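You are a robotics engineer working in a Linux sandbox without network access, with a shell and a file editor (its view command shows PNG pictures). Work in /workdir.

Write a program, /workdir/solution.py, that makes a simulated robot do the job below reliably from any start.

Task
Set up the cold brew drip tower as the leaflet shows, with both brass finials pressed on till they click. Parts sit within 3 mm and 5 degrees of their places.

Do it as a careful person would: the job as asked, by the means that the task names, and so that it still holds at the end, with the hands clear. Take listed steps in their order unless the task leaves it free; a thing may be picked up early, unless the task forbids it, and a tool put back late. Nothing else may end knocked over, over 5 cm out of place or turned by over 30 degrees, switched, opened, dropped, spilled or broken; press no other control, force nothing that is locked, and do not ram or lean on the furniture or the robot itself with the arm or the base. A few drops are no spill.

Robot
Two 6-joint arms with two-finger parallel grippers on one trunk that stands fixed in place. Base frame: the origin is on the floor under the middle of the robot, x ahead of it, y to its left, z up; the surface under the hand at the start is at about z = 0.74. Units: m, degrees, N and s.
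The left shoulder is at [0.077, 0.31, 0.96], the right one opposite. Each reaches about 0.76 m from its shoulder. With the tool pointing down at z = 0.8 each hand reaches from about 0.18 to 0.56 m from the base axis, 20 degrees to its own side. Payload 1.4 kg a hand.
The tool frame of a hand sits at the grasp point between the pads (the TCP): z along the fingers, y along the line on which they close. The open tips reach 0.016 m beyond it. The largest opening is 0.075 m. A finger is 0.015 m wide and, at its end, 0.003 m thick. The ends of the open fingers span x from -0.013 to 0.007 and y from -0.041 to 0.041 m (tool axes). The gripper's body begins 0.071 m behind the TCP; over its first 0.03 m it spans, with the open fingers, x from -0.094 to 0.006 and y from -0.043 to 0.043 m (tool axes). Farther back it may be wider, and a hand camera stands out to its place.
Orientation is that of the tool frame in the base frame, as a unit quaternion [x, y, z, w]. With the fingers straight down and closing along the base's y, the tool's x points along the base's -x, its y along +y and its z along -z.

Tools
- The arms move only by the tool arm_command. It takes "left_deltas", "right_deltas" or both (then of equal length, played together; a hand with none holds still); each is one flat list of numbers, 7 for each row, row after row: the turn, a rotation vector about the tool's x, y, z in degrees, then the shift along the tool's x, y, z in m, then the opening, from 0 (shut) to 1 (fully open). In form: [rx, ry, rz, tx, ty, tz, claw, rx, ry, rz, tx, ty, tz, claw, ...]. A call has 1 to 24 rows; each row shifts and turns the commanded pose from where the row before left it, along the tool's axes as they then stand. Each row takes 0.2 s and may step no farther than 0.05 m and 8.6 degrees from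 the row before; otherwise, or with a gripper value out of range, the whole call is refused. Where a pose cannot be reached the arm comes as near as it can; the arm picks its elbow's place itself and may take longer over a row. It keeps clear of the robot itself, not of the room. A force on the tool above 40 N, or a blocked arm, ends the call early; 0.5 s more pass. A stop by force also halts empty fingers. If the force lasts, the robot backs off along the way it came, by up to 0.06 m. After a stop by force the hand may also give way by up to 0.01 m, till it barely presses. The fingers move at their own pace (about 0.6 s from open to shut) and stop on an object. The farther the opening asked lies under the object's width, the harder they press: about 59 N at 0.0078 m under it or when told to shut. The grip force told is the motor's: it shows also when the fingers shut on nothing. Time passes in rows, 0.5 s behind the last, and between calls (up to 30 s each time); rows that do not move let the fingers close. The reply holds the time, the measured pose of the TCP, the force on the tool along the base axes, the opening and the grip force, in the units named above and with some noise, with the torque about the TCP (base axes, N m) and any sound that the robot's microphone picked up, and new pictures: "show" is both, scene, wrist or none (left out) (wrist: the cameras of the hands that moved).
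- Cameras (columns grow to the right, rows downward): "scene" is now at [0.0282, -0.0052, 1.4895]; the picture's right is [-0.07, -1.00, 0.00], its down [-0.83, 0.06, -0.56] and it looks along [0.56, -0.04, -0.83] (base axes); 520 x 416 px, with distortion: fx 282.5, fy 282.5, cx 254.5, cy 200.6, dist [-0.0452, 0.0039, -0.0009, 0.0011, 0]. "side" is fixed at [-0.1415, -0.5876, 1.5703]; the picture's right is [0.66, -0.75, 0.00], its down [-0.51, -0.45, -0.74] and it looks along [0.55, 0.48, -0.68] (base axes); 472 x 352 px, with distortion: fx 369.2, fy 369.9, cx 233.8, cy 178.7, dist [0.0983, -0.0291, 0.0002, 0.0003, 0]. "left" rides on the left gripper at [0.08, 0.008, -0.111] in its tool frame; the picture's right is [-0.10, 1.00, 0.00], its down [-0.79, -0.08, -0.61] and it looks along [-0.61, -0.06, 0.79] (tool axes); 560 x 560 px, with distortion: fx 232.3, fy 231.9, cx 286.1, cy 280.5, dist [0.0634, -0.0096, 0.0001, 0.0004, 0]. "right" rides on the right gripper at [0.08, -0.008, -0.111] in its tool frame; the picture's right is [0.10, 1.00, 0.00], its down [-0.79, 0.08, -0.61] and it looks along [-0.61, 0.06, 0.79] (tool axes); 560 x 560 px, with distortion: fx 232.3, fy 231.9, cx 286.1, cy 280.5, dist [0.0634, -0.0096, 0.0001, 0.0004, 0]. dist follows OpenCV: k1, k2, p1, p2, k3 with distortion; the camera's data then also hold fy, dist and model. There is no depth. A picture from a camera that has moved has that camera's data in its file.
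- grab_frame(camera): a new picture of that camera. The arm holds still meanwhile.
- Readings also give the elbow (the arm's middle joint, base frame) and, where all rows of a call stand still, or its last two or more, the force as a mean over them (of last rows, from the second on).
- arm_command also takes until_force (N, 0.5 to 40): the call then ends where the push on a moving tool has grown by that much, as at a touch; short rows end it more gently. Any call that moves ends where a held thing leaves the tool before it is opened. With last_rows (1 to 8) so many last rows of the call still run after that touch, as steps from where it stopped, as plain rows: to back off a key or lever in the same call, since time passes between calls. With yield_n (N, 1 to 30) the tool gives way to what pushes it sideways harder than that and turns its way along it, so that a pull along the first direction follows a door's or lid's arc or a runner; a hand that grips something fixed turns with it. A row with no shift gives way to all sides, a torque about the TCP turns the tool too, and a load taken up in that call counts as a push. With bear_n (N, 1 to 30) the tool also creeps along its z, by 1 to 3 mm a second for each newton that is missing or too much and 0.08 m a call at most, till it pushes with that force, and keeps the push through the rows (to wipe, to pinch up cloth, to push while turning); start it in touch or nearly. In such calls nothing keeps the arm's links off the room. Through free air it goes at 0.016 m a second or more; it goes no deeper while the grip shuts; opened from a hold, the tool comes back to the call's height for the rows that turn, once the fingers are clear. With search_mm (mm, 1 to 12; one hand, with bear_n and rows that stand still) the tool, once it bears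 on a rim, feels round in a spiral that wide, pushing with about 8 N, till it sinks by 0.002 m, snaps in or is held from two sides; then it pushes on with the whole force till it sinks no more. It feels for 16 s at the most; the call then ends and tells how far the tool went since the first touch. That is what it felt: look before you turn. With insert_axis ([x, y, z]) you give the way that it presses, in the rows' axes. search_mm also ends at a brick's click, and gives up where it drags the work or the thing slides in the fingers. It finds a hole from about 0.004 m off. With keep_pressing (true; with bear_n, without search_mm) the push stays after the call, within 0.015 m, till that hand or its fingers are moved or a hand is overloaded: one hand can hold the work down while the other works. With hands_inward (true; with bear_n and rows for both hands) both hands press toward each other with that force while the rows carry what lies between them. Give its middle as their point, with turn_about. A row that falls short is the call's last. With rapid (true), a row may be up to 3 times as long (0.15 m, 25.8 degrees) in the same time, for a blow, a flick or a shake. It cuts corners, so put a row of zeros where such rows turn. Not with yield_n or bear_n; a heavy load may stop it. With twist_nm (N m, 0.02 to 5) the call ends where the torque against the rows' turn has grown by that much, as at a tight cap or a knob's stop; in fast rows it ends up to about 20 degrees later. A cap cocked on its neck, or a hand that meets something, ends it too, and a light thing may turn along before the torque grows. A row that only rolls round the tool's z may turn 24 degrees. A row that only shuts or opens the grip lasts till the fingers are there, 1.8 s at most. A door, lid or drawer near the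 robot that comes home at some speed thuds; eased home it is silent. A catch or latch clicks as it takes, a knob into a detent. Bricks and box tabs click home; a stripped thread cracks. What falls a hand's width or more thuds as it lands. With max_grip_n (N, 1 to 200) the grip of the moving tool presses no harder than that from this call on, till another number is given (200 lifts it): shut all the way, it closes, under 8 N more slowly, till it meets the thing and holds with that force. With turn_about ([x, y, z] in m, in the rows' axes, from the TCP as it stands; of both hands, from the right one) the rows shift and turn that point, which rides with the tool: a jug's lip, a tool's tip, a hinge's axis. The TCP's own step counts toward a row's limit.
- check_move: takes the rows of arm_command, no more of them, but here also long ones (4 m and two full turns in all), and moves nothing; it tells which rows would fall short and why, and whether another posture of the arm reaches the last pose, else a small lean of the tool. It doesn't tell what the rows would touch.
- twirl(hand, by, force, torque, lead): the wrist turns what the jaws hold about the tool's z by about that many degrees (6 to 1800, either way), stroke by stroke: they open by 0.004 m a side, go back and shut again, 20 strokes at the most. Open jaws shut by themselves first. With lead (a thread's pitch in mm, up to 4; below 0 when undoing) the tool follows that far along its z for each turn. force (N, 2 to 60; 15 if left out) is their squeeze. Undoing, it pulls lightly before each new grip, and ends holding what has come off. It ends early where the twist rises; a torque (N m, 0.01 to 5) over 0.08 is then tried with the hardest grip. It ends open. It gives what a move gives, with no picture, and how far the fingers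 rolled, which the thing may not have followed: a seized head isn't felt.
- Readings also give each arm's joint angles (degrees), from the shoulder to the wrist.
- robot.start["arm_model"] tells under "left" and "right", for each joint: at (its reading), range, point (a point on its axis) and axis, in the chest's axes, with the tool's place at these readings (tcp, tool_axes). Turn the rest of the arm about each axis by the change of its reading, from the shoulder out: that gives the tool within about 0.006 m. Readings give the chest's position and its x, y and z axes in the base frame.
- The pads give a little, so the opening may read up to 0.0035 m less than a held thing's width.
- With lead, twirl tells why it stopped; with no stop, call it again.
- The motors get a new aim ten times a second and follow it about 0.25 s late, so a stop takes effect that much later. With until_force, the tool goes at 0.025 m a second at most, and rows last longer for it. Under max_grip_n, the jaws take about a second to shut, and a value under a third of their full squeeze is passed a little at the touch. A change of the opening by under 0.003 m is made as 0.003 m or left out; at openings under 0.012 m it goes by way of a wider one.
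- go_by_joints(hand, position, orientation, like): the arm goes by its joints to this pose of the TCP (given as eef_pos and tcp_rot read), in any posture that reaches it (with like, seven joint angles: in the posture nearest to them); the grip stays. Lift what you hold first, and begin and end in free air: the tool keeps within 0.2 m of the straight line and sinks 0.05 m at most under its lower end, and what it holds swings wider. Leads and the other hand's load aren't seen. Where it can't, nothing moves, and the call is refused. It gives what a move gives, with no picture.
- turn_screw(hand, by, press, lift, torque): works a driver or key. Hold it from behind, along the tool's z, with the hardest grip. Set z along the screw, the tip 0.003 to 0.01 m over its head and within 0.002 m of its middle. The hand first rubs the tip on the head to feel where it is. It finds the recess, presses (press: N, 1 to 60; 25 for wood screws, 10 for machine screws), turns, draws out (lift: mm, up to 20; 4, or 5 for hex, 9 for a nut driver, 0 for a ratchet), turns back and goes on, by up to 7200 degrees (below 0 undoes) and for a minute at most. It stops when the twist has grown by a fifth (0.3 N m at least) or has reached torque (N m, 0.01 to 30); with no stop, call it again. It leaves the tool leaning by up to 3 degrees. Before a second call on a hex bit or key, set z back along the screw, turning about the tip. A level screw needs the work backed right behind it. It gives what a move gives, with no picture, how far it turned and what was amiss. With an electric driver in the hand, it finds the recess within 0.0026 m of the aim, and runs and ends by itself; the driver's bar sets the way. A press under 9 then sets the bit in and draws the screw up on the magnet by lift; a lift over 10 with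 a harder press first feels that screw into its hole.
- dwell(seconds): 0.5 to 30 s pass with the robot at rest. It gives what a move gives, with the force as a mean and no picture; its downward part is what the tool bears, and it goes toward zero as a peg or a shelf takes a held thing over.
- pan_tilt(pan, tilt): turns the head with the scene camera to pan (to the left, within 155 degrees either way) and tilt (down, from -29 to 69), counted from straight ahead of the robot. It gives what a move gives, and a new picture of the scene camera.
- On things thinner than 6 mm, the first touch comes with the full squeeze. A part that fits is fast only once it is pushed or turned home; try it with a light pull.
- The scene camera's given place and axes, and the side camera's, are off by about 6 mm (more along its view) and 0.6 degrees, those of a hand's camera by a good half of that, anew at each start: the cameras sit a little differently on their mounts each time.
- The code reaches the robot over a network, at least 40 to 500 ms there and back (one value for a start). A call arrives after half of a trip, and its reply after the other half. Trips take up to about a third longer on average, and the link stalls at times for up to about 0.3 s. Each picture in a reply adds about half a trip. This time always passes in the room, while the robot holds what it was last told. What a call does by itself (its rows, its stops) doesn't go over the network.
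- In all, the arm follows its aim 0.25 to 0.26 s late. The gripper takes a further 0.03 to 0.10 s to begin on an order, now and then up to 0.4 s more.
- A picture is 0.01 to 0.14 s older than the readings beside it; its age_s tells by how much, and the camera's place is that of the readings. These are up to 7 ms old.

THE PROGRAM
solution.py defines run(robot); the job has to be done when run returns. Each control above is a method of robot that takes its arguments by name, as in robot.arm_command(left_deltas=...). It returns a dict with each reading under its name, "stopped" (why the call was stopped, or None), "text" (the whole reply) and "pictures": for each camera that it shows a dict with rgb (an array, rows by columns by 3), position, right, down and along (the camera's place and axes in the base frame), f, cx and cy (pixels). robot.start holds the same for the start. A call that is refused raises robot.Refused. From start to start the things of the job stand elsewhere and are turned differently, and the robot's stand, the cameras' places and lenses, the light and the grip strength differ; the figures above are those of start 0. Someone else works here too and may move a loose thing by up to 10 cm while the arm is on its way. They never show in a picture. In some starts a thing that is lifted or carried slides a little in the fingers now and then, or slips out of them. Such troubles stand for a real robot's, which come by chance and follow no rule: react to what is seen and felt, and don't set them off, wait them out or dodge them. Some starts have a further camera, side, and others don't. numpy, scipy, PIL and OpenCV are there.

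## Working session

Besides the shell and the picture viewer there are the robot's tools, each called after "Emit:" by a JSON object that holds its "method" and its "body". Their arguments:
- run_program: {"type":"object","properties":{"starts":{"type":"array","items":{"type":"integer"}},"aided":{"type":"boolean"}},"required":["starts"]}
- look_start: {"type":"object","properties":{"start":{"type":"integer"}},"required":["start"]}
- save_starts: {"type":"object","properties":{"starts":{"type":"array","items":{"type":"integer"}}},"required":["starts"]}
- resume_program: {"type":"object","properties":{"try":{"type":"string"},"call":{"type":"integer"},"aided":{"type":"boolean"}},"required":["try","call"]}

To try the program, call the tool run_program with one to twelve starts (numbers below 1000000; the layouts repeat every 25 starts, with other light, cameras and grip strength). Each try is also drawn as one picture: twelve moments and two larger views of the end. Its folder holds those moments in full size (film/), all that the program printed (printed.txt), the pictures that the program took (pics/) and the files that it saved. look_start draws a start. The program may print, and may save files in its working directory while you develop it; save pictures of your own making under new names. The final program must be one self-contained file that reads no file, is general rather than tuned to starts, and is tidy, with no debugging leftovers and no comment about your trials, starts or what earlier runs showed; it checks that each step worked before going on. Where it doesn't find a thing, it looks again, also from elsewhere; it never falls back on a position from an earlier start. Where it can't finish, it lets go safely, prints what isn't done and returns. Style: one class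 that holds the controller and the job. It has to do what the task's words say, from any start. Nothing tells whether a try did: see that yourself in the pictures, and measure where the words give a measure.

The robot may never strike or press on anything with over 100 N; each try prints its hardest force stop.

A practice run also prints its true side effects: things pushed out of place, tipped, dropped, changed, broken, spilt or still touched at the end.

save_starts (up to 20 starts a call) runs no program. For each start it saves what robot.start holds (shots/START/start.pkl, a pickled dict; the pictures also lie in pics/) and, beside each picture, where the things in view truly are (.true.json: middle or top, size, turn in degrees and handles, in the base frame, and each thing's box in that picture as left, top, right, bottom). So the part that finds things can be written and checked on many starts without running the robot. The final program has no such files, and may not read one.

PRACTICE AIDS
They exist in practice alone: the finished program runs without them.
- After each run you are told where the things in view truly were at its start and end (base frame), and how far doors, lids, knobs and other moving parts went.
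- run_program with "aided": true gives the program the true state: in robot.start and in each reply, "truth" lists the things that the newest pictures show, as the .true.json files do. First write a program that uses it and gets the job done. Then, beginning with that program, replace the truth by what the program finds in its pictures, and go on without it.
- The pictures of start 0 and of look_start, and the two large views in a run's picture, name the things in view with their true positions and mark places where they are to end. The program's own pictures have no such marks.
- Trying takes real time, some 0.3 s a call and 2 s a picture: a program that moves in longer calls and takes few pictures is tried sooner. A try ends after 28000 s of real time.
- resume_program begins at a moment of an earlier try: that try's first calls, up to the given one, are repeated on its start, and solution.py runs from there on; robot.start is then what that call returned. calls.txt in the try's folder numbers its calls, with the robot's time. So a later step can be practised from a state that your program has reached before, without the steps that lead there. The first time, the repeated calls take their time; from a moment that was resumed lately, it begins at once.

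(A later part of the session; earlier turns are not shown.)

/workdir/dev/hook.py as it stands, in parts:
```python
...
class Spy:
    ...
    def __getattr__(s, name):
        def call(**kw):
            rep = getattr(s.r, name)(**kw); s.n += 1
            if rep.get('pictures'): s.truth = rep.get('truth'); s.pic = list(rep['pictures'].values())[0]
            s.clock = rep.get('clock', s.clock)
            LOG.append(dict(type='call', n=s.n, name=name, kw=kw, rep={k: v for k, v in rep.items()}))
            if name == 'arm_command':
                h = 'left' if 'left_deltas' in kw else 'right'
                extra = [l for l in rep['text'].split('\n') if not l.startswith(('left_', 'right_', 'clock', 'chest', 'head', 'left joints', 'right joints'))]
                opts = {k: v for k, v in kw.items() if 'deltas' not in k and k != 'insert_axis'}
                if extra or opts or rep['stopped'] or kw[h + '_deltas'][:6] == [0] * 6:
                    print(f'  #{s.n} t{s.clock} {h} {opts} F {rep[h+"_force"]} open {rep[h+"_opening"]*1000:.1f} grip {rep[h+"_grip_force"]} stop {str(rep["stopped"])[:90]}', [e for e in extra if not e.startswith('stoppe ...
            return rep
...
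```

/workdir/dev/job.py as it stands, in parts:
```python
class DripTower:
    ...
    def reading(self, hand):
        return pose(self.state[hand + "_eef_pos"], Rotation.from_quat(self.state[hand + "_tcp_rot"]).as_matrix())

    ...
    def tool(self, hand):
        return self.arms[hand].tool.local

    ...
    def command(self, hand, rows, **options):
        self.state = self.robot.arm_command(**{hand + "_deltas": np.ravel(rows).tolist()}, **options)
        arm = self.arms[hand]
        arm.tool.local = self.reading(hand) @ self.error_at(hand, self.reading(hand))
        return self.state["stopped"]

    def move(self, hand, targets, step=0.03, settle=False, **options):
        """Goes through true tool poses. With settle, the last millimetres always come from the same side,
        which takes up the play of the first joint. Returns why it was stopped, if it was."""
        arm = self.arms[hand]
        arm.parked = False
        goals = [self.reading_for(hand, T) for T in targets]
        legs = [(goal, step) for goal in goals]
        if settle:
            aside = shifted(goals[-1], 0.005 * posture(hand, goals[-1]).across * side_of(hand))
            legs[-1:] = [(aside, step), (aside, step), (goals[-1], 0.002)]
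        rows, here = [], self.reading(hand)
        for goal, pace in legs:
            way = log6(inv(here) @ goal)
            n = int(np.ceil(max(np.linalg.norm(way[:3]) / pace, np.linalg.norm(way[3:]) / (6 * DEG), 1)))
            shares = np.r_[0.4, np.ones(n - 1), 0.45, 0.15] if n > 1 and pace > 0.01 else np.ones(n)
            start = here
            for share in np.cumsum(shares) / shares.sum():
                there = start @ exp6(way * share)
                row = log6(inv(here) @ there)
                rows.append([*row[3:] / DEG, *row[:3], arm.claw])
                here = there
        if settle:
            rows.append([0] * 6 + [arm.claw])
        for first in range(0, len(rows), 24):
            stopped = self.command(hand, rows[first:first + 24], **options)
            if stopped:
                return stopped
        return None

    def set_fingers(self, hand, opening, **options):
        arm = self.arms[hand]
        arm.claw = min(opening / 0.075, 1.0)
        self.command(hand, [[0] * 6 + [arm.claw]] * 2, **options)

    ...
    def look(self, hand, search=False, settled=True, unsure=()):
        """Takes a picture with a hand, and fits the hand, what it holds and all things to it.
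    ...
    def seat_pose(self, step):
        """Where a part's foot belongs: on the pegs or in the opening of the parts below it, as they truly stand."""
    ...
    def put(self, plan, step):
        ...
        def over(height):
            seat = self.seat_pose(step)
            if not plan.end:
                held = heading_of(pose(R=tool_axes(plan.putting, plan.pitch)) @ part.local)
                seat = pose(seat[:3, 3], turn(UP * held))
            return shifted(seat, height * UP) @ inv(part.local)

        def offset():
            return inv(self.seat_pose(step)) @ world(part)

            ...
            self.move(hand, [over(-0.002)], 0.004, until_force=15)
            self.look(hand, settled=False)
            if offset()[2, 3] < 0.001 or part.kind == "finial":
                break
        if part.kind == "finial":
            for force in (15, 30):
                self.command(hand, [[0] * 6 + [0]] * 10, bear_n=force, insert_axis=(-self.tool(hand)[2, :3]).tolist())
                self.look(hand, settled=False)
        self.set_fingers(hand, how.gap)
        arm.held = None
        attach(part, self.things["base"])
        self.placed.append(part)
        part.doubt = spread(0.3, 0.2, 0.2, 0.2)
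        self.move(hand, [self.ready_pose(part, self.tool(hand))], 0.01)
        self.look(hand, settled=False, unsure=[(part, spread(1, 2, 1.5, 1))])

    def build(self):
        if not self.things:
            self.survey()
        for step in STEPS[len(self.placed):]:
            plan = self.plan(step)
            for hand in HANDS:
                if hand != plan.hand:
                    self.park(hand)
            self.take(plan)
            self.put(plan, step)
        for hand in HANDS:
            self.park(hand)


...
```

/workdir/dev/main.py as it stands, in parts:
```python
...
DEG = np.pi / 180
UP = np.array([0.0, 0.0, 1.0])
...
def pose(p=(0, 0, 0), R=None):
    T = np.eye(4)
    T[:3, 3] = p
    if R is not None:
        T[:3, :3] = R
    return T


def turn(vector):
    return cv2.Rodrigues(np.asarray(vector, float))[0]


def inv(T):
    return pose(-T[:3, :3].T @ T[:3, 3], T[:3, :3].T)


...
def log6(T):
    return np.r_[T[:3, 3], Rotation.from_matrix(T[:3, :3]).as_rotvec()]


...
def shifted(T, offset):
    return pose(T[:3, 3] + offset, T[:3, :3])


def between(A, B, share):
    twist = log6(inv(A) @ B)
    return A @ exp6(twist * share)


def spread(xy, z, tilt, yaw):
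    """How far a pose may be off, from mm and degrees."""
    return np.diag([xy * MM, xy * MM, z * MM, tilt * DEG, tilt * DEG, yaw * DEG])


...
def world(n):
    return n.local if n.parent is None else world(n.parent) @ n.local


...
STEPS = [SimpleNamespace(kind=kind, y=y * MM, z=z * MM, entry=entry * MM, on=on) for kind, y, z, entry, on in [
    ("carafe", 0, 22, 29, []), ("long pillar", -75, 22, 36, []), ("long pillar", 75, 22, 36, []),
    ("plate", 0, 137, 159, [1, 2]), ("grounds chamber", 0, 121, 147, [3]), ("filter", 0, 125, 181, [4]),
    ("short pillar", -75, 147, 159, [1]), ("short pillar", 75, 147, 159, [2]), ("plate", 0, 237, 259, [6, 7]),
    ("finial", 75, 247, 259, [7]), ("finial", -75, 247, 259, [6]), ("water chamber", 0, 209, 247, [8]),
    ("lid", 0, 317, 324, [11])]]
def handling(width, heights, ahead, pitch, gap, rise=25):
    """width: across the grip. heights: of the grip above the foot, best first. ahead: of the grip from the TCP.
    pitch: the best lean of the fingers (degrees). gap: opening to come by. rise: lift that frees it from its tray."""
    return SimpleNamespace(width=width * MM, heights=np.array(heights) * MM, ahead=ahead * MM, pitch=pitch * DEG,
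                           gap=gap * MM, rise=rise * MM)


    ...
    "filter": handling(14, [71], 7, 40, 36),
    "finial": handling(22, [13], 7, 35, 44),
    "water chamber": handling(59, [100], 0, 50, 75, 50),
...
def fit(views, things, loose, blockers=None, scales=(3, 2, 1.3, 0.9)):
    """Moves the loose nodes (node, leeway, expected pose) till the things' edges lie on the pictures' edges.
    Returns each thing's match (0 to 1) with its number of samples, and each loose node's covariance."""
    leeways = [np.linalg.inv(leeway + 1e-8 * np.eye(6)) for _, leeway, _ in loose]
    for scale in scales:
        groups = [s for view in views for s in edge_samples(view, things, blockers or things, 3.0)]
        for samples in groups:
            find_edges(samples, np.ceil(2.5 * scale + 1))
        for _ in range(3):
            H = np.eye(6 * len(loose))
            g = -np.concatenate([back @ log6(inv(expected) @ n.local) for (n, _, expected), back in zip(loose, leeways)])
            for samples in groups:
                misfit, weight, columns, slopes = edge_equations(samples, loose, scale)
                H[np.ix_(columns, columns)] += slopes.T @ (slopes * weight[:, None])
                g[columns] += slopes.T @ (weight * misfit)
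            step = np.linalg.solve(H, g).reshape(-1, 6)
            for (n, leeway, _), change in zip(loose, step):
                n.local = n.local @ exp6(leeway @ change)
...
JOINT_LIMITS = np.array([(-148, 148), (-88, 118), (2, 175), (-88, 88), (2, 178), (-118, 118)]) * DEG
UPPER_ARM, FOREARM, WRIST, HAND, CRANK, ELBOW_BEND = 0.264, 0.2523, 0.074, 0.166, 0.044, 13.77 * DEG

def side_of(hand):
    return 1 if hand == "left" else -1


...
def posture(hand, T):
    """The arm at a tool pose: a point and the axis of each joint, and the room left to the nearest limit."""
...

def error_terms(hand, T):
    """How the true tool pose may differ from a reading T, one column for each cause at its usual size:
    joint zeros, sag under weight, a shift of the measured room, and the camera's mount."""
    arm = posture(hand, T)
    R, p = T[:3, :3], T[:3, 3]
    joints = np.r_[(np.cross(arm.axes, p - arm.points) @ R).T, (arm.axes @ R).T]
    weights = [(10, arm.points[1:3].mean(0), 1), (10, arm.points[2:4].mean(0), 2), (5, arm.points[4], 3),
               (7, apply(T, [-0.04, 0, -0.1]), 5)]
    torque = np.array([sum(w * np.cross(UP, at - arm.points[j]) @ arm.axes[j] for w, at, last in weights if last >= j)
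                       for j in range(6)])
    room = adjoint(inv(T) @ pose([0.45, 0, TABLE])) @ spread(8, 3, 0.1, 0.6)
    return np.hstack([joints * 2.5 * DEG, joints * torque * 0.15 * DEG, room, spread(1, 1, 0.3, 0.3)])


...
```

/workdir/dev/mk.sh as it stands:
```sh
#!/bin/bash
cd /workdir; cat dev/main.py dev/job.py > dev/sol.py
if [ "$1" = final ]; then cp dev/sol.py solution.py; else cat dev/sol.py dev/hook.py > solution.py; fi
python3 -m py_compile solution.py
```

Emit:
{"method": "run_program", "body": {"starts": [22], "aided": true}}

```text
start 22: the program ran to its end; ended at 165 s after 87 calls; force stops 0; side effects: none; picture: runs/010_start22/film.png
truly, at the start (base frame, m): drip tower base middle [0.473, -0.018, 0.758], turned -92.0 degrees; long pillar middle [0.565, 0.32, 0.812], turned -90.0 degrees; long pillar middle [0.565, 0.26, 0.812], turned -90.0 degrees; holder plate middle [0.355, 0.23, 0.761], turned -90.0 degrees; short pillar middle [0.565, 0.2, 0.8], turned -90.0 degrees; short pillar middle [0.565, 0.14, 0.8], turned -90.0 degrees; holder plate middle [0.47, 0.23, 0.761], turned -90.0 degrees; small carafe middle [0.543, -0.335, 0.786], turned -90.0 degrees; grounds chamber middle [0.449, -0.21, 0.774], turned -90.0 degrees; stem filter middle [0.449, -0.295, 0.783], turned -90.0 degrees; water chamber middle [0.544, -0.215, 0.803], turned -90.0 degrees; chamber lid middle [0.448, -0.378, 0.76], turned -90.0 degrees; brass finial middle [0.374, -0.249, 0.758], turned -90.0 degrees; brass finial middle [0.373, -0.329, 0.758], turned -90.0 degrees; tower glass tray middle [0.469, -0.29, 0.762], turned -90.0 degrees; tower frame tray middle [0.45, 0.23, 0.748], turned -90.0 degrees
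truly, at the end (base frame, m): drip tower base middle [0.473, -0.018, 0.758], turned -92.0 degrees; long pillar middle [0.565, 0.32, 0.812], turned -90.0 degrees; long pillar middle [0.565, 0.26, 0.812], turned -90.0 degrees; holder plate middle [0.355, 0.23, 0.761], turned -90.0 degrees; short pillar middle [0.565, 0.2, 0.8], turned -90.0 degrees; short pillar middle [0.565, 0.14, 0.8], turned -90.0 degrees; holder plate middle [0.47, 0.23, 0.761], turned -90.0 degrees; small carafe middle [0.543, -0.335, 0.786], turned -90.0 degrees; grounds chamber middle [0.449, -0.21, 0.774], turned -90.0 degrees; stem filter middle [0.449, -0.295, 0.783], turned -90.0 degrees; water chamber middle [0.544, -0.215, 0.803], turned -90.0 degrees; chamber lid middle [0.448, -0.378, 0.76], turned -90.0 degrees; brass finial middle [0.374, -0.249, 0.758], turned -90.0 degrees; brass finial middle [0.373, -0.329, 0.758], turned -90.0 degrees; tower glass tray middle [0.469, -0.29, 0.762], turned -90.0 degrees; tower frame tray middle [0.45, 0.23, 0.748], turned -90.0 degrees
  -0.66 -16.5 ] dq [ 0.03  1.66 -0.68  3.47 -0.12  0.  ] F [-2.89 -0.07 13.3 ] tau [ 0.04  6.81  3.36  0.47 -0.01  0.  ] 
30 [0, 0, 22] got [-16.42  -0.28 -17.8 ] dq [-0.02  1.71  0.29  3.68 -0.16 -0.06] F [-0.91 -0.31 18.32] tau [ 0.18  9.98  5.6   1.35 -0.05  0.01] 
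30 [0, 0, 26] got [-17.65  -0.83 -19.1 ] dq [ 0.01  2.26  0.14  4.87 -0.22 -0.01] F [-2.95 -0.16 22.67] tau [ 0.09 11.99  6.35  1.26 -0.02  0.  ] 
30 [0, 0, 18] got [-15.95  -0.71 -16.4 ] dq [ 0.05  1.5  -0.27  2.99 -0.06  0.01] F [-5.22 -0.03 12.46] tau [ 0.02  5.9   2.35 -0.13 -0.    0.  ] 
30 [0, 0, 12] got [-14.55  -1.   -14.7 ] dq [ 0.06  0.8  -0.35  1.42 -0.13 -0.07] F [-4.43 -0.1   4.9 ] tau [ 0.05  1.86  0.17 -0.59 -0.01  0.  ] 
30 [0, 0, 6] got [-11.87  -0.87 -12.  ] dq [ 0.07  0.44 -1.11  0.82 -0.07 -0.04] F [ 5.42 -0.01 -1.73] tau [ 0.01  0.09  1.16  1.09 -0.   -0.  ] 
30 [0, 0, 0] got [-0.93 -0.13  0.1 ] dq [-0.03  0.35 -0.7   0.44 -0.18 -0.1 ] F [-0.51 -0.07 -0.68] tau [ 0.04 -0.48 -0.38 -0.17 -0.01  0.  ] 
............................................................................................................................................................................................................................................................................................................................................................................................................................................................................................................................................................................................................................................................................................................................................................................................................................................................................................................................................................................................................................................................................................................................................................................................................................................................................................................................................................................................................................................................................................................................................................
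```

```bash
cd /workdir; cut -c1-200 runs/010_start22/printed.txt
```

```text
stopped in row 13 (right hand): the force on the tool changed by as much as was asked; the commanded pose now lies on the row's line, as far along as the tool got [-3.6, -2.8, 2.0]
45 [0, 0, 0] got [ 0.36 -0.02  0.2 ] dq [ 0.    0.02  0.09 -0.11  0.    0.  ] F [-3.05 -0.77  1.75] tau [ 0.29 -0.02 -0.95 -0.36 -0.13  0.03] 
45 [0, 0, 3] got [-0.33 -1.26 -0.3 ] dq [-0.01  0.26  0.27  0.79 -0.46 -0.08] F [-1.73  0.01  2.31] tau [-0.01  0.46 -0.24 -0.02  0.   -0.  ] 
45 [0, 0, 6] got [-1.2  -1.73 -0.6 ] dq [ 0.11  0.54  0.32  1.9  -0.36 -0.06] F [-0.    0.49  5.15] tau [-0.19  1.85  1.14  0.72  0.08 -0.02] 
45 [0, 0, 9] got [-1.41 -1.19 -1.  ] dq [-0.01  0.64  0.31  3.51 -0.42  0.01] F [-2.21  0.16  7.85] tau [-0.06  2.35  0.78  0.66  0.03 -0.01] 
45 [0, 0, 12] got [-2.16 -2.   -1.9 ] dq [ 0.18  0.64  0.16  5.38 -0.26  0.02] F [-3.03  0.34 13.12] tau [-0.13  4.06  1.59  1.23  0.06 -0.02] 
45 [0, 0, 15] got [-2.84 -1.73 -2.6 ] dq [ 0.02  0.82  0.31  6.41 -0.55 -0.06] F [-5.81  0.43 15.25] tau [-0.17  4.24  0.85  0.98  0.08 -0.02] 
45 [0, 0, 18] got [-3.7 -1.7 -3.4] dq [ 0.    0.99  0.46  7.41 -0.55  0.04] F [-4.91  0.16 17.25] tau [-0.07  5.15  1.68  1.44  0.04 -0.01] 
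45 [0, 0, 18] got [-3.7 -1.7 -3.4] dq [ 0.    0.99  0.46  7.41 -0.55  0.04] F [-4.67 -0.07 17.41] tau [ 0.02  5.25  1.82  1.51 -0.    0.  ] 
45 [0, 0, 18] got [-3.7 -1.7 -3.4] dq [ 0.    0.99  0.46  7.41 -0.55  0.04] F [-4.51  0.05 17.12] tau [-0.03  5.18  1.83  1.5   0.02 -0.  ] 
45 [-3, 0, 18] got [-2.   -1.62 -2.2 ] dq [ 0.04  0.88  0.23  6.05 -0.44 -0.04] F [-5.29  0.29 16.47] tau [-0.12  4.78  1.34  1.25  0.06 -0.02] 
45 [-6, 0, 18] got [-1.3  -1.53 -1.7 ] dq [ 0.04  0.85  0.2   3.88 -0.39 -0.06] F [-7.43  0.17 15.08] tau [-0.08  3.83  0.09  0.63  0.04 -0.01] 
45 [0, 0, 18] got [-3.66 -1.48 -3.3 ] dq [ 0.05  1.04  0.53  7.21 -0.33  0.12] F [-2.66 -0.14 15.57] tau [ 0.05  5.02  2.3   1.65 -0.02  0.  ] 
45 [3, 0, 18] got [-4.56 -2.17 -4.  ] dq [ 0.16  1.04  0.51  9.49 -0.34  0.11] F [-1.8   0.38 17.18] tau [-0.15  5.78  3.03  2.05  0.07 -0.02] 
45 [0, 0, 18] got [-3.72 -2.06 -3.5 ] dq [ 0.11  0.93  0.34  7.73 -0.4   0.09] F [-8.2   0.   19.43] tau [-0.01  5.23  0.72  1.08  0.02 -0.  ] 
45 [0, 3, 18] got [-3.99 -3.24 -3.6 ] dq [-0.08  0.87  0.15  8.15  0.71 -0.35] F [-3.81  1.19 17.04] tau [-0.46  5.3   2.12  1.63  0.21 -0.05] 
45 [0, 6, 18] got [-3.94 -4.16 -3.4 ] dq [-0.21  0.93  0.17  8.05  2.07 -0.71] F [-4.15  3.32 17.3 ] tau [-1.26  5.33  2.03  1.6   0.56 -0.15] 
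45 [0, 0, 18] got [-3.6 -1.4 -3.4] dq [-0.    0.97  0.44  7.5  -0.49 -0.11] F [-7.57 -0.34 19.39] tau [ 0.12  5.35  0.99  1.2  -0.04  0.01] 
45 [0, -3, 18] got [-3.94  0.12 -3.4 ] dq [ 0.07  0.98  0.32  7.67 -1.79  0.17] F [-6.82 -1.21 19.35] tau [ 0.45  5.49  1.31  1.35 -0.19  0.05] 
45 [0, 0, 18] got [-3.54 -1.82 -3.5 ] dq [ 0.01  0.96  0.51  7.39 -0.64 -0.19] F [-8.35  0.29 20.29] tau [-0.12  5.51  0.85  1.17  0.06 -0.02] 
45 [0, 0, 22] got [-4.42 -2.15 -4.1 ] dq [ 0.07  1.18  0.49  9.28 -0.59 -0.15] F [-5.9   0.3  22.42] tau [-0.13  6.79  2.4   1.96  0.06 -0.02] 
45 [0, 0, 26] got [-5.47 -1.22 -5.5 ] dq [-0.12  1.3   0.66 10.83 -0.67 -0.07] F [-6.34 -0.23 23.12] tau [ 0.08  6.95  2.36  1.97 -0.02  0.01] 
45 [0, 0, 18] got [-3.58 -1.54 -3.5 ] dq [-0.05  0.96  0.5   7.39 -0.68 -0.23] F [-7.8  -0.04 19.62] tau [ 0.    5.38  0.94  1.19  0.01 -0.  ] 
45 [0, 0, 12] got [-1.8  -2.02 -1.8 ] dq [ 0.12  0.69  0.36  4.98 -0.46 -0.23] F [-5.53  0.12 12.9 ] tau [-0.05  3.45  0.44  0.7   0.03 -0.01] 
45 [0, 0, 6] got [-0.87 -0.97 -0.9 ] dq [-0.08  0.38  0.3   2.2  -0.61 -0.37] F [-6.54 -0.25  8.66] tau [ 0.08  1.72 -0.94 -0.09 -0.03  0.01] 
45 [0, 0, 0] got [ 0.17 -1.26  0.5 ] dq [-0.01  0.11  0.01 -0.09 -0.57 -0.4 ] F [-0.17  0.28 -1.17] tau [-0.11 -0.45 -0.33 -0.2   0.05 -0.01] 
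stopped in row 11 (right hand): the force on the tool changed by as much as was asked; the commanded pose now lies on the row's line, as far along as the tool got [2.0, 2.8, 1.5]
15 [0, 0, 0] got [0. 0. 0.] dq [-0. -0.  0. -0.  0. -0.] F [ 2.77 -0.11  2.21] tau [ 0.04  1.36  1.6   0.72 -0.02  0.  ] 
15 [0, 0, 3] got [-0.1  0.2 -0.3] dq [-0.14  0.    0.49 -0.29 -0.3  -0.21] F [-0.87 -0.51  4.46] tau [ 0.19  1.42  0.54 -0.12 -0.08  0.02] 
15 [0, 0, 6] got [-0.15  0.62 -0.5 ] dq [-0.2   0.21  0.6  -0.07 -0.31 -0.27] F [ 1.93 -0.76  9.48] tau [ 0.29  3.79  2.72  0.66 -0.12  0.03] 
15 [0, 0, 9] got [-0.32  0.24 -0.8 ] dq [-0.18  0.55  0.4   0.52 -0.37 -0.24] F [-1.99 -0.08 11.63] tau [ 0.03  3.75  1.51 -0.26 -0.01  0.  ] 
15 [0, 0, 12] got [-1.    0.01 -1.4 ] dq [-0.17  0.7   0.48  0.66 -0.44 -0.23] F [-0.24 -0.09 16.02] tau [ 0.03  5.68  3.13  0.25 -0.01  0.  ] 
15 [0, 0, 15] got [-1.28  0.47 -1.7 ] dq [-0.23  0.86  0.66  0.74 -0.42 -0.28] F [ 0.36 -0.24 18.16] tau [ 0.09  6.57  3.81  0.44 -0.03  0.01] 
15 [0, 0, 18] got [-1.43 -0.54 -2.1 ] dq [-0.02  1.07  0.69  1.05 -0.27 -0.24] F [-2.27  0.08 22.6 ] tau [-0.03  7.62  3.61 -0.11  0.02 -0.01] 
15 [0, 0, 18] got [-1.43 -0.54 -2.1 ] dq [-0.02  1.07  0.69  1.05 -0.27 -0.24] F [-2.48  0.31 22.52] tau [-0.12  7.55  3.51 -0.17  0.06 -0.02] 
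15 [0, 0, 18] got [-1.43 -0.54 -2.1 ] dq [-0.02  1.07  0.69  1.05 -0.27 -0.24] F [-2.43  0.23 22.63] tau [-0.09  7.6   3.55 -0.15  0.05 -0.01] 
15 [-3, 0, 18] got [-0.8  -0.39 -1.7 ] dq [-0.04  0.91  0.61 -1.18 -0.27 -0.23] F [-1.88  0.17 19.72] tau [-0.06  6.67  3.19 -0.07  0.03 -0.01] 
15 [-6, 0, 18] got [ 0.37  0.48 -1.1 ] dq [-0.21  0.6   0.89 -3.78 -0.38 -0.28] F [-5.48 -0.26 18.7 ] tau [ 0.1   5.57  1.48 -0.97 -0.04  0.01] 
15 [0, 0, 18] got [-1.56 -0.06 -2.  ] dq [-0.11  1.18  0.51  1.24 -0.31 -0.18] F [ 0.02  0.15 22.24] tau [-0.06  7.96  4.5   0.44  0.03 -0.01] 
15 [3, 0, 18] got [-3.82  0.28 -2.8 ] dq [-0.15  1.02  1.15  2.4  -0.27 -0.15] F [-0.09 -0.07 23.1 ] tau [ 0.03  8.25  4.62  0.43 -0.    0.  ] 
15 [0, 0, 18] got [-1.35  0.53 -1.9 ] dq [-0.25  0.92  1.07  0.54 -0.46 -0.3 ] F [-0.86 -0.38 22.62] tau [ 0.14  7.92  4.2   0.23 -0.06  0.01] 
15 [0, 3, 18] got [-1.36 -2.11 -2.1 ] dq [-0.24  0.89  1.07  0.57  0.64 -0.64] F [-0.98  1.48 23.96] tau [-0.56  8.37  4.42  0.23  0.25 -0.07] 
15 [0, 6, 18] got [-1.35 -2.75 -2.1 ] dq [-0.38  0.88  1.09  0.55  2.08 -1.06] F [-2.4   3.88 21.89] tau [-1.46  7.34  3.41 -0.16  0.65 -0.17] 
15 [0, 0, 18] got [-1.65  0.64 -1.8 ] dq [-0.28  1.04  0.87  0.72 -0.5  -0.37] F [-2.45 -0.65 20.98] tau [ 0.25  7.01  3.21 -0.19 -0.1   0.03] 
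15 [0, -3, 18] got [-1.64  1.64 -1.9 ] dq [-0.1   1.08  0.76  0.88 -1.73 -0.03] F [-1.61 -2.   20.9 ] tau [ 0.76  7.15  3.54  0.02 -0.33  0.09] 
15 [0, 0, 18] got [-1.56  0.44 -2.1 ] dq [-0.27  1.05  0.74  0.96 -0.53 -0.31] F [-0.99 -0.34 23.88] tau [ 0.13  8.34  4.4   0.22 -0.05  0.01] 
15 [0, 0, 22] got [-3.04 -0.19 -3.  ] dq [-0.17  1.23  0.9   0.95 -0.52 -0.36] F [-1.77 -0.03 27.03] tau [ 0.01  9.31  4.71  0.1   0.   -0.  ] 
15 [0, 0, 26] got [-4.64  0.03 -4.7 ] dq [-0.2   1.3   1.    1.11 -0.52 -0.39] F [-1.97 -0.01 27.22] tau [ 0.    9.34  4.67  0.05  0.01 -0.  ] 
15 [0, 0, 18] got [-1.48  0.38 -1.7 ] dq [-0.25  1.03  0.91  0.7  -0.49 -0.29] F [-0.54 -0.25 21.59] tau [ 0.09  7.62  4.13  0.29 -0.03  0.01] 
15 [0, 0, 12] got [-0.94  0.09 -1.3 ] dq [-0.18  0.7   0.52  0.62 -0.46 -0.37] F [-1.93 -0.2  14.74] tau [ 0.07  4.88  2.17 -0.18 -0.03  0.01] 
15 [0, 0, 6] got [-0.3  0.1 -0.4] dq [-0.18  0.28  0.48  0.03 -0.47 -0.38] F [-3.25 -0.02  6.91] tau [ 0.01  1.81  0.04 -0.66 -0.   -0.  ] 
15 [0, 0, 0] got [0.72 0.45 0.5 ] dq [-0.25 -0.12  0.4  -0.41 -0.52 -0.4 ] F [-3.18 -0.31  1.33] tau [ 0.12 -0.18 -1.06 -0.75 -0.05  0.01] 
stopped in row 10 (right hand): the force on the tool changed by as much as was asked; the commanded pose now lies on the row's line, as far along as the tool got [-0.9, 0.1, -0.2]
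30 [0, 0, 0] got [0.98 0.   1.  ] dq [-0.01 -0.03  0.25 -0.08 -0.05 -0.09] F [-3.3  -0.25 -0.16] tau [ 0.14 -0.73 -1.1  -0.77 -0.04  0.01] 
30 [0, 0, 3] got [-3.82 -0.72 -3.4 ] dq [ 0.05  0.37 -0.39  0.59 -0.05  0.04] F [ 1.58 -0.16  0.7 ] tau [ 0.09  0.69  0.73  0.42 -0.03  0.01] 
30 [0, 0, 6] got [-9.75 -0.28 -8.8 ] dq [-0.03  0.62 -0.84  0.83 -0.17  0.04] F [ 0.37 -0.23  0.64] tau [ 0.13  0.43  0.32  0.14 -0.04  0.01] 
30 [0, 0, 9] got [-14.08  -0.44 -13.7 ] dq [ 0.    0.41 -0.24  0.4  -0.11  0.09] F [0.22 0.13 1.59] tau [-0.08  0.92  0.58  0.19  0.02 -0.01] 
30 [0, 0, 12] got [-14.66  -0.51 -14.8 ] dq [ 0.02  0.71 -0.15  1.19 -0.07  0.1 ] F [-5.72 -0.15  5.59] tau [ 0.08  1.99 -0.02 -0.83 -0.02  0.01] 
30 [0, 0, 15] got [-15.11  -0.53 -15.6 ] dq [ 0.02  1.1  -0.22  2.16 -0.07  0.1 ] F [1.28 0.08 9.47] tau [-0.04  5.5   3.45  1.1   0.02 -0.01] 
30 [0, 0, 18] got [-15.91  -0.62 -16.4 ] dq [-0.01  1.67 -0.66  3.41 -0.22  0.11] F [ 1.39 -0.17 12.6 ] tau [ 0.1   7.25  4.49  1.39 -0.02  0.01] 
30 [0, 0, 18] got [-15.91  -0.62 -16.4 ] dq [ 0.02  1.69 -0.71  3.46 -0.09  0.11] F [ 1.23  0.08 12.73] tau [-0.05  7.29  4.48  1.37  0.02 -0.01] 
30 [0, 0, 18] got [-15.91  -0.62 -16.4 ] dq [ 0.02  1.69 -0.71  3.46 -0.09  0.11] F [ 1.02 -0.35 12.72] tau [ 0.2   7.25  4.41  1.32 -0.06  0.01] 
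30 [-3, 0, 18] got [-15.07  -0.44 -16.  ] dq [ 0.    1.38 -0.45  1.22 -0.1   0.09] F [-2.14 -0.06 12.2 ] tau [ 0.03  6.35  3.24  0.55 -0.01  0.  ] 
30 [-6, 0, 18] got [-14.49  -0.37 -15.5 ] dq [-0.02  1.38 -0.87 -0.4  -0.18  0.  ] F [-3.65 -0.12 10.85] tau [ 0.07  5.31  2.33  0.09 -0.02  0.  ] 
30 [0, 0, 18] got [-15.99   0.18 -16.4 ] dq [-0.1   1.69 -0.71  3.43 -0.26  0.03] F [ 2.07 -0.12 12.37] tau [ 0.07  7.26  4.63  1.53 -0.02  0.  ] 
30 [3, 0, 18] got [-16.6  -0.2 -17. ] dq [-0.06  1.36  0.47  4.28 -0.21  0.15] F [-0.95 -0.27 12.88] tau [ 0.15  6.95  3.84  0.88 -0.04  0.01] 
30 [0, 0, 18] got [-15.76  -0.03 -16.6 ] dq [-0.06  1.41 -0.11  2.9  -0.19  0.05] F [-3.15 -0.28 12.8 ] tau [ 0.16  6.49  3.11  0.37 -0.04  0.01] 
30 [0, 3, 18] got [-15.72  -3.65 -16.3 ] dq [-0.17  1.23  0.39  2.37  0.86 -0.34] F [-0.63  1.1  12.47] tau [-0.63  6.79  3.81  0.92  0.19 -0.05] 
30 [0, 6, 18] got [-15.67  -4.77 -16.5 ] dq [-0.33  1.57 -0.48  3.3   2.62 -0.72] F [ 0.93  3.2  12.8 ] tau [-1.83  7.27  4.41  1.3   0.53 -0.14] 
30 [0, 0, 18] got [-15.68  -0.83 -16.3 ] dq [ 0.06  1.42 -0.07  2.86 -0.09 -0.11] F [-0.78 -0.25 12.67] tau [ 0.14  6.87  3.83  0.9  -0.04  0.01] 
30 [0, -3, 18] got [-15.92   1.58 -16.7 ] dq [ 0.23  1.61 -0.6   3.37 -1.36  0.28] F [ 1.48 -2.28 13.37] tau [ 1.31  7.7   4.77  1.48 -0.38  0.1 ] 
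30 [0, 0, 18] got [-15.82  -0.66 -16.5 ] dq [ 0.03  1.66 -0.68  3.47 -0.12  0.  ] F [-2.89 -0.07 13.3 ] tau [ 0.04  6.81  3.36  0.47 -0.01  0.  ] 
30 [0, 0, 22] got [-16.42  -0.28 -17.8 ] dq [-0.02  1.71  0.29  3.68 -0.16 -0.06] F [-0.91 -0.31 18.32] tau [ 0.18  9.98  5.6   1.35 -0.05  0.01] 
30 [0, 0, 26] got [-17.65  -0.83 -19.1 ] dq [ 0.01  2.26  0.14  4.87 -0.22 -0.01] F [-2.95 -0.16 22.67] tau [ 0.09 11.99  6.35  1.26 -0.02  0.  ] 
30 [0, 0, 18] got [-15.95  -0.71 -16.4 ] dq [ 0.05  1.5  -0.27  2.99 -0.06  0.01] F [-5.22 -0.03 12.46] tau [ 0.02  5.9   2.35 -0.13 -0.    0.  ] 
30 [0, 0, 12] got [-14.55  -1.   -14.7 ] dq [ 0.06  0.8  -0.35  1.42 -0.13 -0.07] F [-4.43 -0.1   4.9 ] tau [ 0.05  1.86  0.17 -0.59 -0.01  0.  ] 
30 [0, 0, 6] got [-11.87  -0.87 -12.  ] dq [ 0.07  0.44 -1.11  0.82 -0.07 -0.04] F [ 5.42 -0.01 -1.73] tau [ 0.01  0.09  1.16  1.09 -0.   -0.  ] 
30 [0, 0, 0] got [-0.93 -0.13  0.1 ] dq [-0.03  0.35 -0.7   0.44 -0.18 -0.1 ] F [-0.51 -0.07 -0.68] tau [ 0.04 -0.48 -0.38 -0.17 -0.01  0.  ] 
........................................................................................................................................................................................................
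```

```bash
cd /workdir
python3 - <<'E'
s=open('dev/job.py').read()
s=s.replace('''            aside = shifted(goals[-1], 0.005 * posture(hand, goals[-1]).across * side_of(hand))
''','''            aside = shifted(goals[-1], 0.005 * posture(hand, goals[-1]).across * side_of(hand) + 0.006 * UP)
''')
s=s.replace('''With settle, the last millimetres always come from the same side,
        which takes up the play of the first joint.''','''With settle, the last millimetres always come from above and from the
        same side, which takes up the play of the joints.''')
old=s[s.index("        for _ in range(3):\n            self.move(hand, [over(-0.002)]"):s.index("        self.set_fingers(hand, how.gap)\n        arm.held = None")]
new='''        floor = 0.0025 if part.kind == "finial" else 0.0
        for _ in range(12):
            height = offset()[2, 3]
            if height < floor + 0.001:
                break
            goal = depth - 0.004 if height > depth else max(height - 0.02, floor + 0.0003)
            self.move(hand, [over(goal)], 0.003, until_force=15)
            self.look(hand, settled=False)
        if part.kind == "finial":
            self.press(hand, part, step)
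'''
s=s.replace(old,new)
s=s.replace('''    def build(self):''','''    def press(self, hand, part, step):
        """Pushes a held finial straight down, harder step by step, till it clicks. The arm is soft, so each joint
        is aimed ahead by what it will give, and the camera keeps the pillar from being pushed aside."""
        arm = self.arms[hand]
        base = self.things["base"]
        seat = inv(world(base)) @ self.seat_pose(step)
        swaying = [(p, spread(2, 0.3, 1.5, 1)) for p, s in zip(self.placed, STEPS) if s.z > 0.13]
        aim = rest = self.reading(hand)
        true = self.tool(hand)

        def push(force):
            nonlocal aim
            goal = leaning(hand, true, -force * UP) @ inv(true) @ rest
            rows = np.tile(log6(inv(aim) @ goal), (4, 1))
            here, rows = aim, []
            for share in (0.25, 0.5, 0.75, 1, 1):
                there = between(aim, goal, share)
                row = log6(inv(here) @ there)
                rows.append([*row[3:] / DEG, *row[:3], 0])
                here = there
            aim = goal
            self.command(hand, rows + rows[-1:])
            return "click" in self.state["text"]

        for force in (4, 8, 12, 16, 20, 24, 28, 32):
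            rest = shifted(rest, np.r_[-0.6 * (world(part)[:2, 3] - (world(base) @ seat)[:2, 3]), 0])
            clicked = push(force)
            self.look(hand, settled=False, unsure=swaying)
            if clicked:
                break
        push(force / 2)
        push(0)
        self.look(hand, settled=False, unsure=swaying)

    def build(self):''')
open('dev/job.py','w').write(s)
m=open('dev/main.py').read()
m=m.replace('''def error_terms(hand, T):''','''def leaning(hand, T, force):
    """The pose to aim at so that the tool, held still at T, pushes with a force."""
    arm, aim = posture(hand, T), T
    for point, axis, stiffness in list(zip(arm.points, arm.axes, JOINT_STIFFNESS))[::-1]:
        R = turn(axis * (np.cross(axis, T[:3, 3] - point) @ force) / stiffness)
        aim = pose(point - R @ point, R) @ aim
    return aim


def error_terms(hand, T):''')
m=m.replace("UPPER_ARM, FOREARM, WRIST","JOINT_STIFFNESS = (270, 270, 270, 12, 12, 12)\nUPPER_ARM, FOREARM, WRIST")
m=m.replace('"finial": handling(22, [13], 7, 35, 44)','"finial": handling(22, [13], 7, 45, 44)')
open('dev/main.py','w').write(m)
h=open('dev/hook.py').read()
h=h.replace("if extra or opts or rep['stopped'] or kw[h + '_deltas'][:6] == [0] * 6:","if extra or opts or rep['stopped'] or h + '_mean force' in rep:")
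open('dev/hook.py','w').write(h)
E
echo "008_start22 196" > dev/resume.txt; dev/mk.sh; ls runs/008_start22; sed -n 194,198p runs/008_start22/calls.txt | cut -c1-150
```

```text
calls.txt
film
film.png
log.pkl
pics
printed.txt
solution.py
state11.pkl
state112.pkl
state130.pkl
state157.pkl
state177.pkl
state196.pkl
state227.pkl
state252.pkl
state278.pkl
state32.pkl
state51.pkl
state73.pkl
state91.pkl
194 343.7 s arm_command
195 345.2 s arm_command
196 345.5 s grab_frame
197 350.8 s arm_command
198 354.5 s arm_command
```

Emit:
{"method": "resume_program", "body": {"try": "008_start22", "call": 196, "aided": true}}

```text
start 22: the program ran to its end; ended at 595 s after 177 calls; force stops 0; side effects: dt lid on the floor; picture: runs/011_start22/film.png
truly, at the start (base frame, m): drip tower base middle [0.473, -0.018, 0.758], turned -92.0 degrees; long pillar middle [0.565, 0.32, 0.812], turned -90.0 degrees; long pillar middle [0.565, 0.26, 0.812], turned -90.0 degrees; holder plate middle [0.355, 0.23, 0.761], turned -90.0 degrees; short pillar middle [0.565, 0.2, 0.8], turned -90.0 degrees; short pillar middle [0.565, 0.14, 0.8], turned -90.0 degrees; holder plate middle [0.47, 0.23, 0.761], turned -90.0 degrees; small carafe middle [0.543, -0.335, 0.786], turned -90.0 degrees; grounds chamber middle [0.449, -0.21, 0.774], turned -90.0 degrees; stem filter middle [0.449, -0.295, 0.783], turned -90.0 degrees; water chamber middle [0.544, -0.215, 0.803], turned -90.0 degrees; chamber lid middle [0.448, -0.378, 0.76], turned -90.0 degrees; brass finial middle [0.374, -0.249, 0.758], turned -90.0 degrees; brass finial middle [0.373, -0.329, 0.758], turned -90.0 degrees; tower glass tray middle [0.469, -0.29, 0.762], turned -90.0 degrees; tower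 frame tray middle [0.45, 0.23, 0.748], turned -90.0 degrees
truly, at the end (base frame, m): drip tower base middle [0.473, -0.018, 0.758], turned -92.0 degrees; long pillar middle [0.469, -0.093, 0.831], turned -130.0 degrees; long pillar middle [0.474, 0.057, 0.831], turned -118.0 degrees; holder plate middle [0.358, -0.021, 0.776], turned -86.0 degrees; short pillar middle [0.395, -0.096, 0.791], turned -62.0 degrees; short pillar middle [0.385, 0.053, 0.807], turned -82.0 degrees; holder plate middle [0.471, -0.018, 0.882], turned -92.0 degrees; small carafe middle [0.474, -0.018, 0.804], turned -52.0 degrees; grounds chamber middle [0.47, -0.018, 0.891], turned -70.0 degrees; stem filter middle [0.469, -0.018, 0.905], turned -51.0 degrees; water chamber middle [0.313, -0.017, 0.769], turned -96.0 degrees; chamber lid middle [-1.339, -0.677, 0.024], turned -143.0 degrees; brass finial middle [0.338, 0.054, 0.772], turned -109.0 degrees; brass finial middle [0.348, -0.095, 0.755], turned -103.0 degrees; tower frame tray middle [0.45, 0.23, 0.748], turned -90.0 degrees; tower glass tray middle [0.468, -0.29, 0.762], turned -90.0 degrees
an 0.42 dhand 0.0 -0.3 2.1 lid 10 m 0.61/69 slid 0.0 -0.0 -0.1 -0.1 -0.1 0.1 at -7.6 1.8 322.7 tilt -0.9 -1.6 | true mid -18 6 foot 323 tilt 2 cpu 0.1
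  #366 t586.2 right {'until_force': 15} F [-4.3, -3.7, 18.7] open 16.3 grip 59.3 stop None []
 #367 look r mean 0.42 dhand -0.8 -1.0 1.8 lid 10 m 0.61/69 slid -0.0 -0.1 0.1 -0.0 -0.0 0.1 at -7.6 1.8 322.9 tilt -1.3 -1.3 | true mid -17 7 foot 323 tilt 2 cpu 0.1
  #368 t587.8 right {'until_force': 15} F [-4.5, -3.6, 20.5] open 16.3 grip 58.4 stop None []
 #369 look r mean 0.42 dhand -1.7 -0.3 0.6 lid 10 m 0.60/69 slid -0.0 0.0 0.1 -0.1 -0.0 0.1 at -7.3 2.1 323.0 tilt -1.4 -1.1 | true mid -16 7 foot 323 tilt 2 cpu 0.2
  #370 t589.7 right {} F [-3.5, -0.6, 18.8] open 40.7 grip 1.2 stop None []
 #372 look r mean 0.29 dhand 1.8 1.2 1.3 lid 10 m 0.10/59 at -9.9 6.7 317.5 tilt -0.3 -0.7 | true mid -83 -25 foot 300 tilt 18 cpu 0.2
  #373 t595.1 right {} F [2.4, -0.6, 2.8] open 40.3 grip 0.0 stop None ['heard: thud, thud, thud']
cpu 21 calls 373
............................................................................................................................................................................................................................................................................................................................................................................................................................................................................................................................................................................................................................................................................................................................................................................................................................................................................................................................................................................................................................................................................................................................................................................................................................................................................................................................................................................................................................................................................................................................................................
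```

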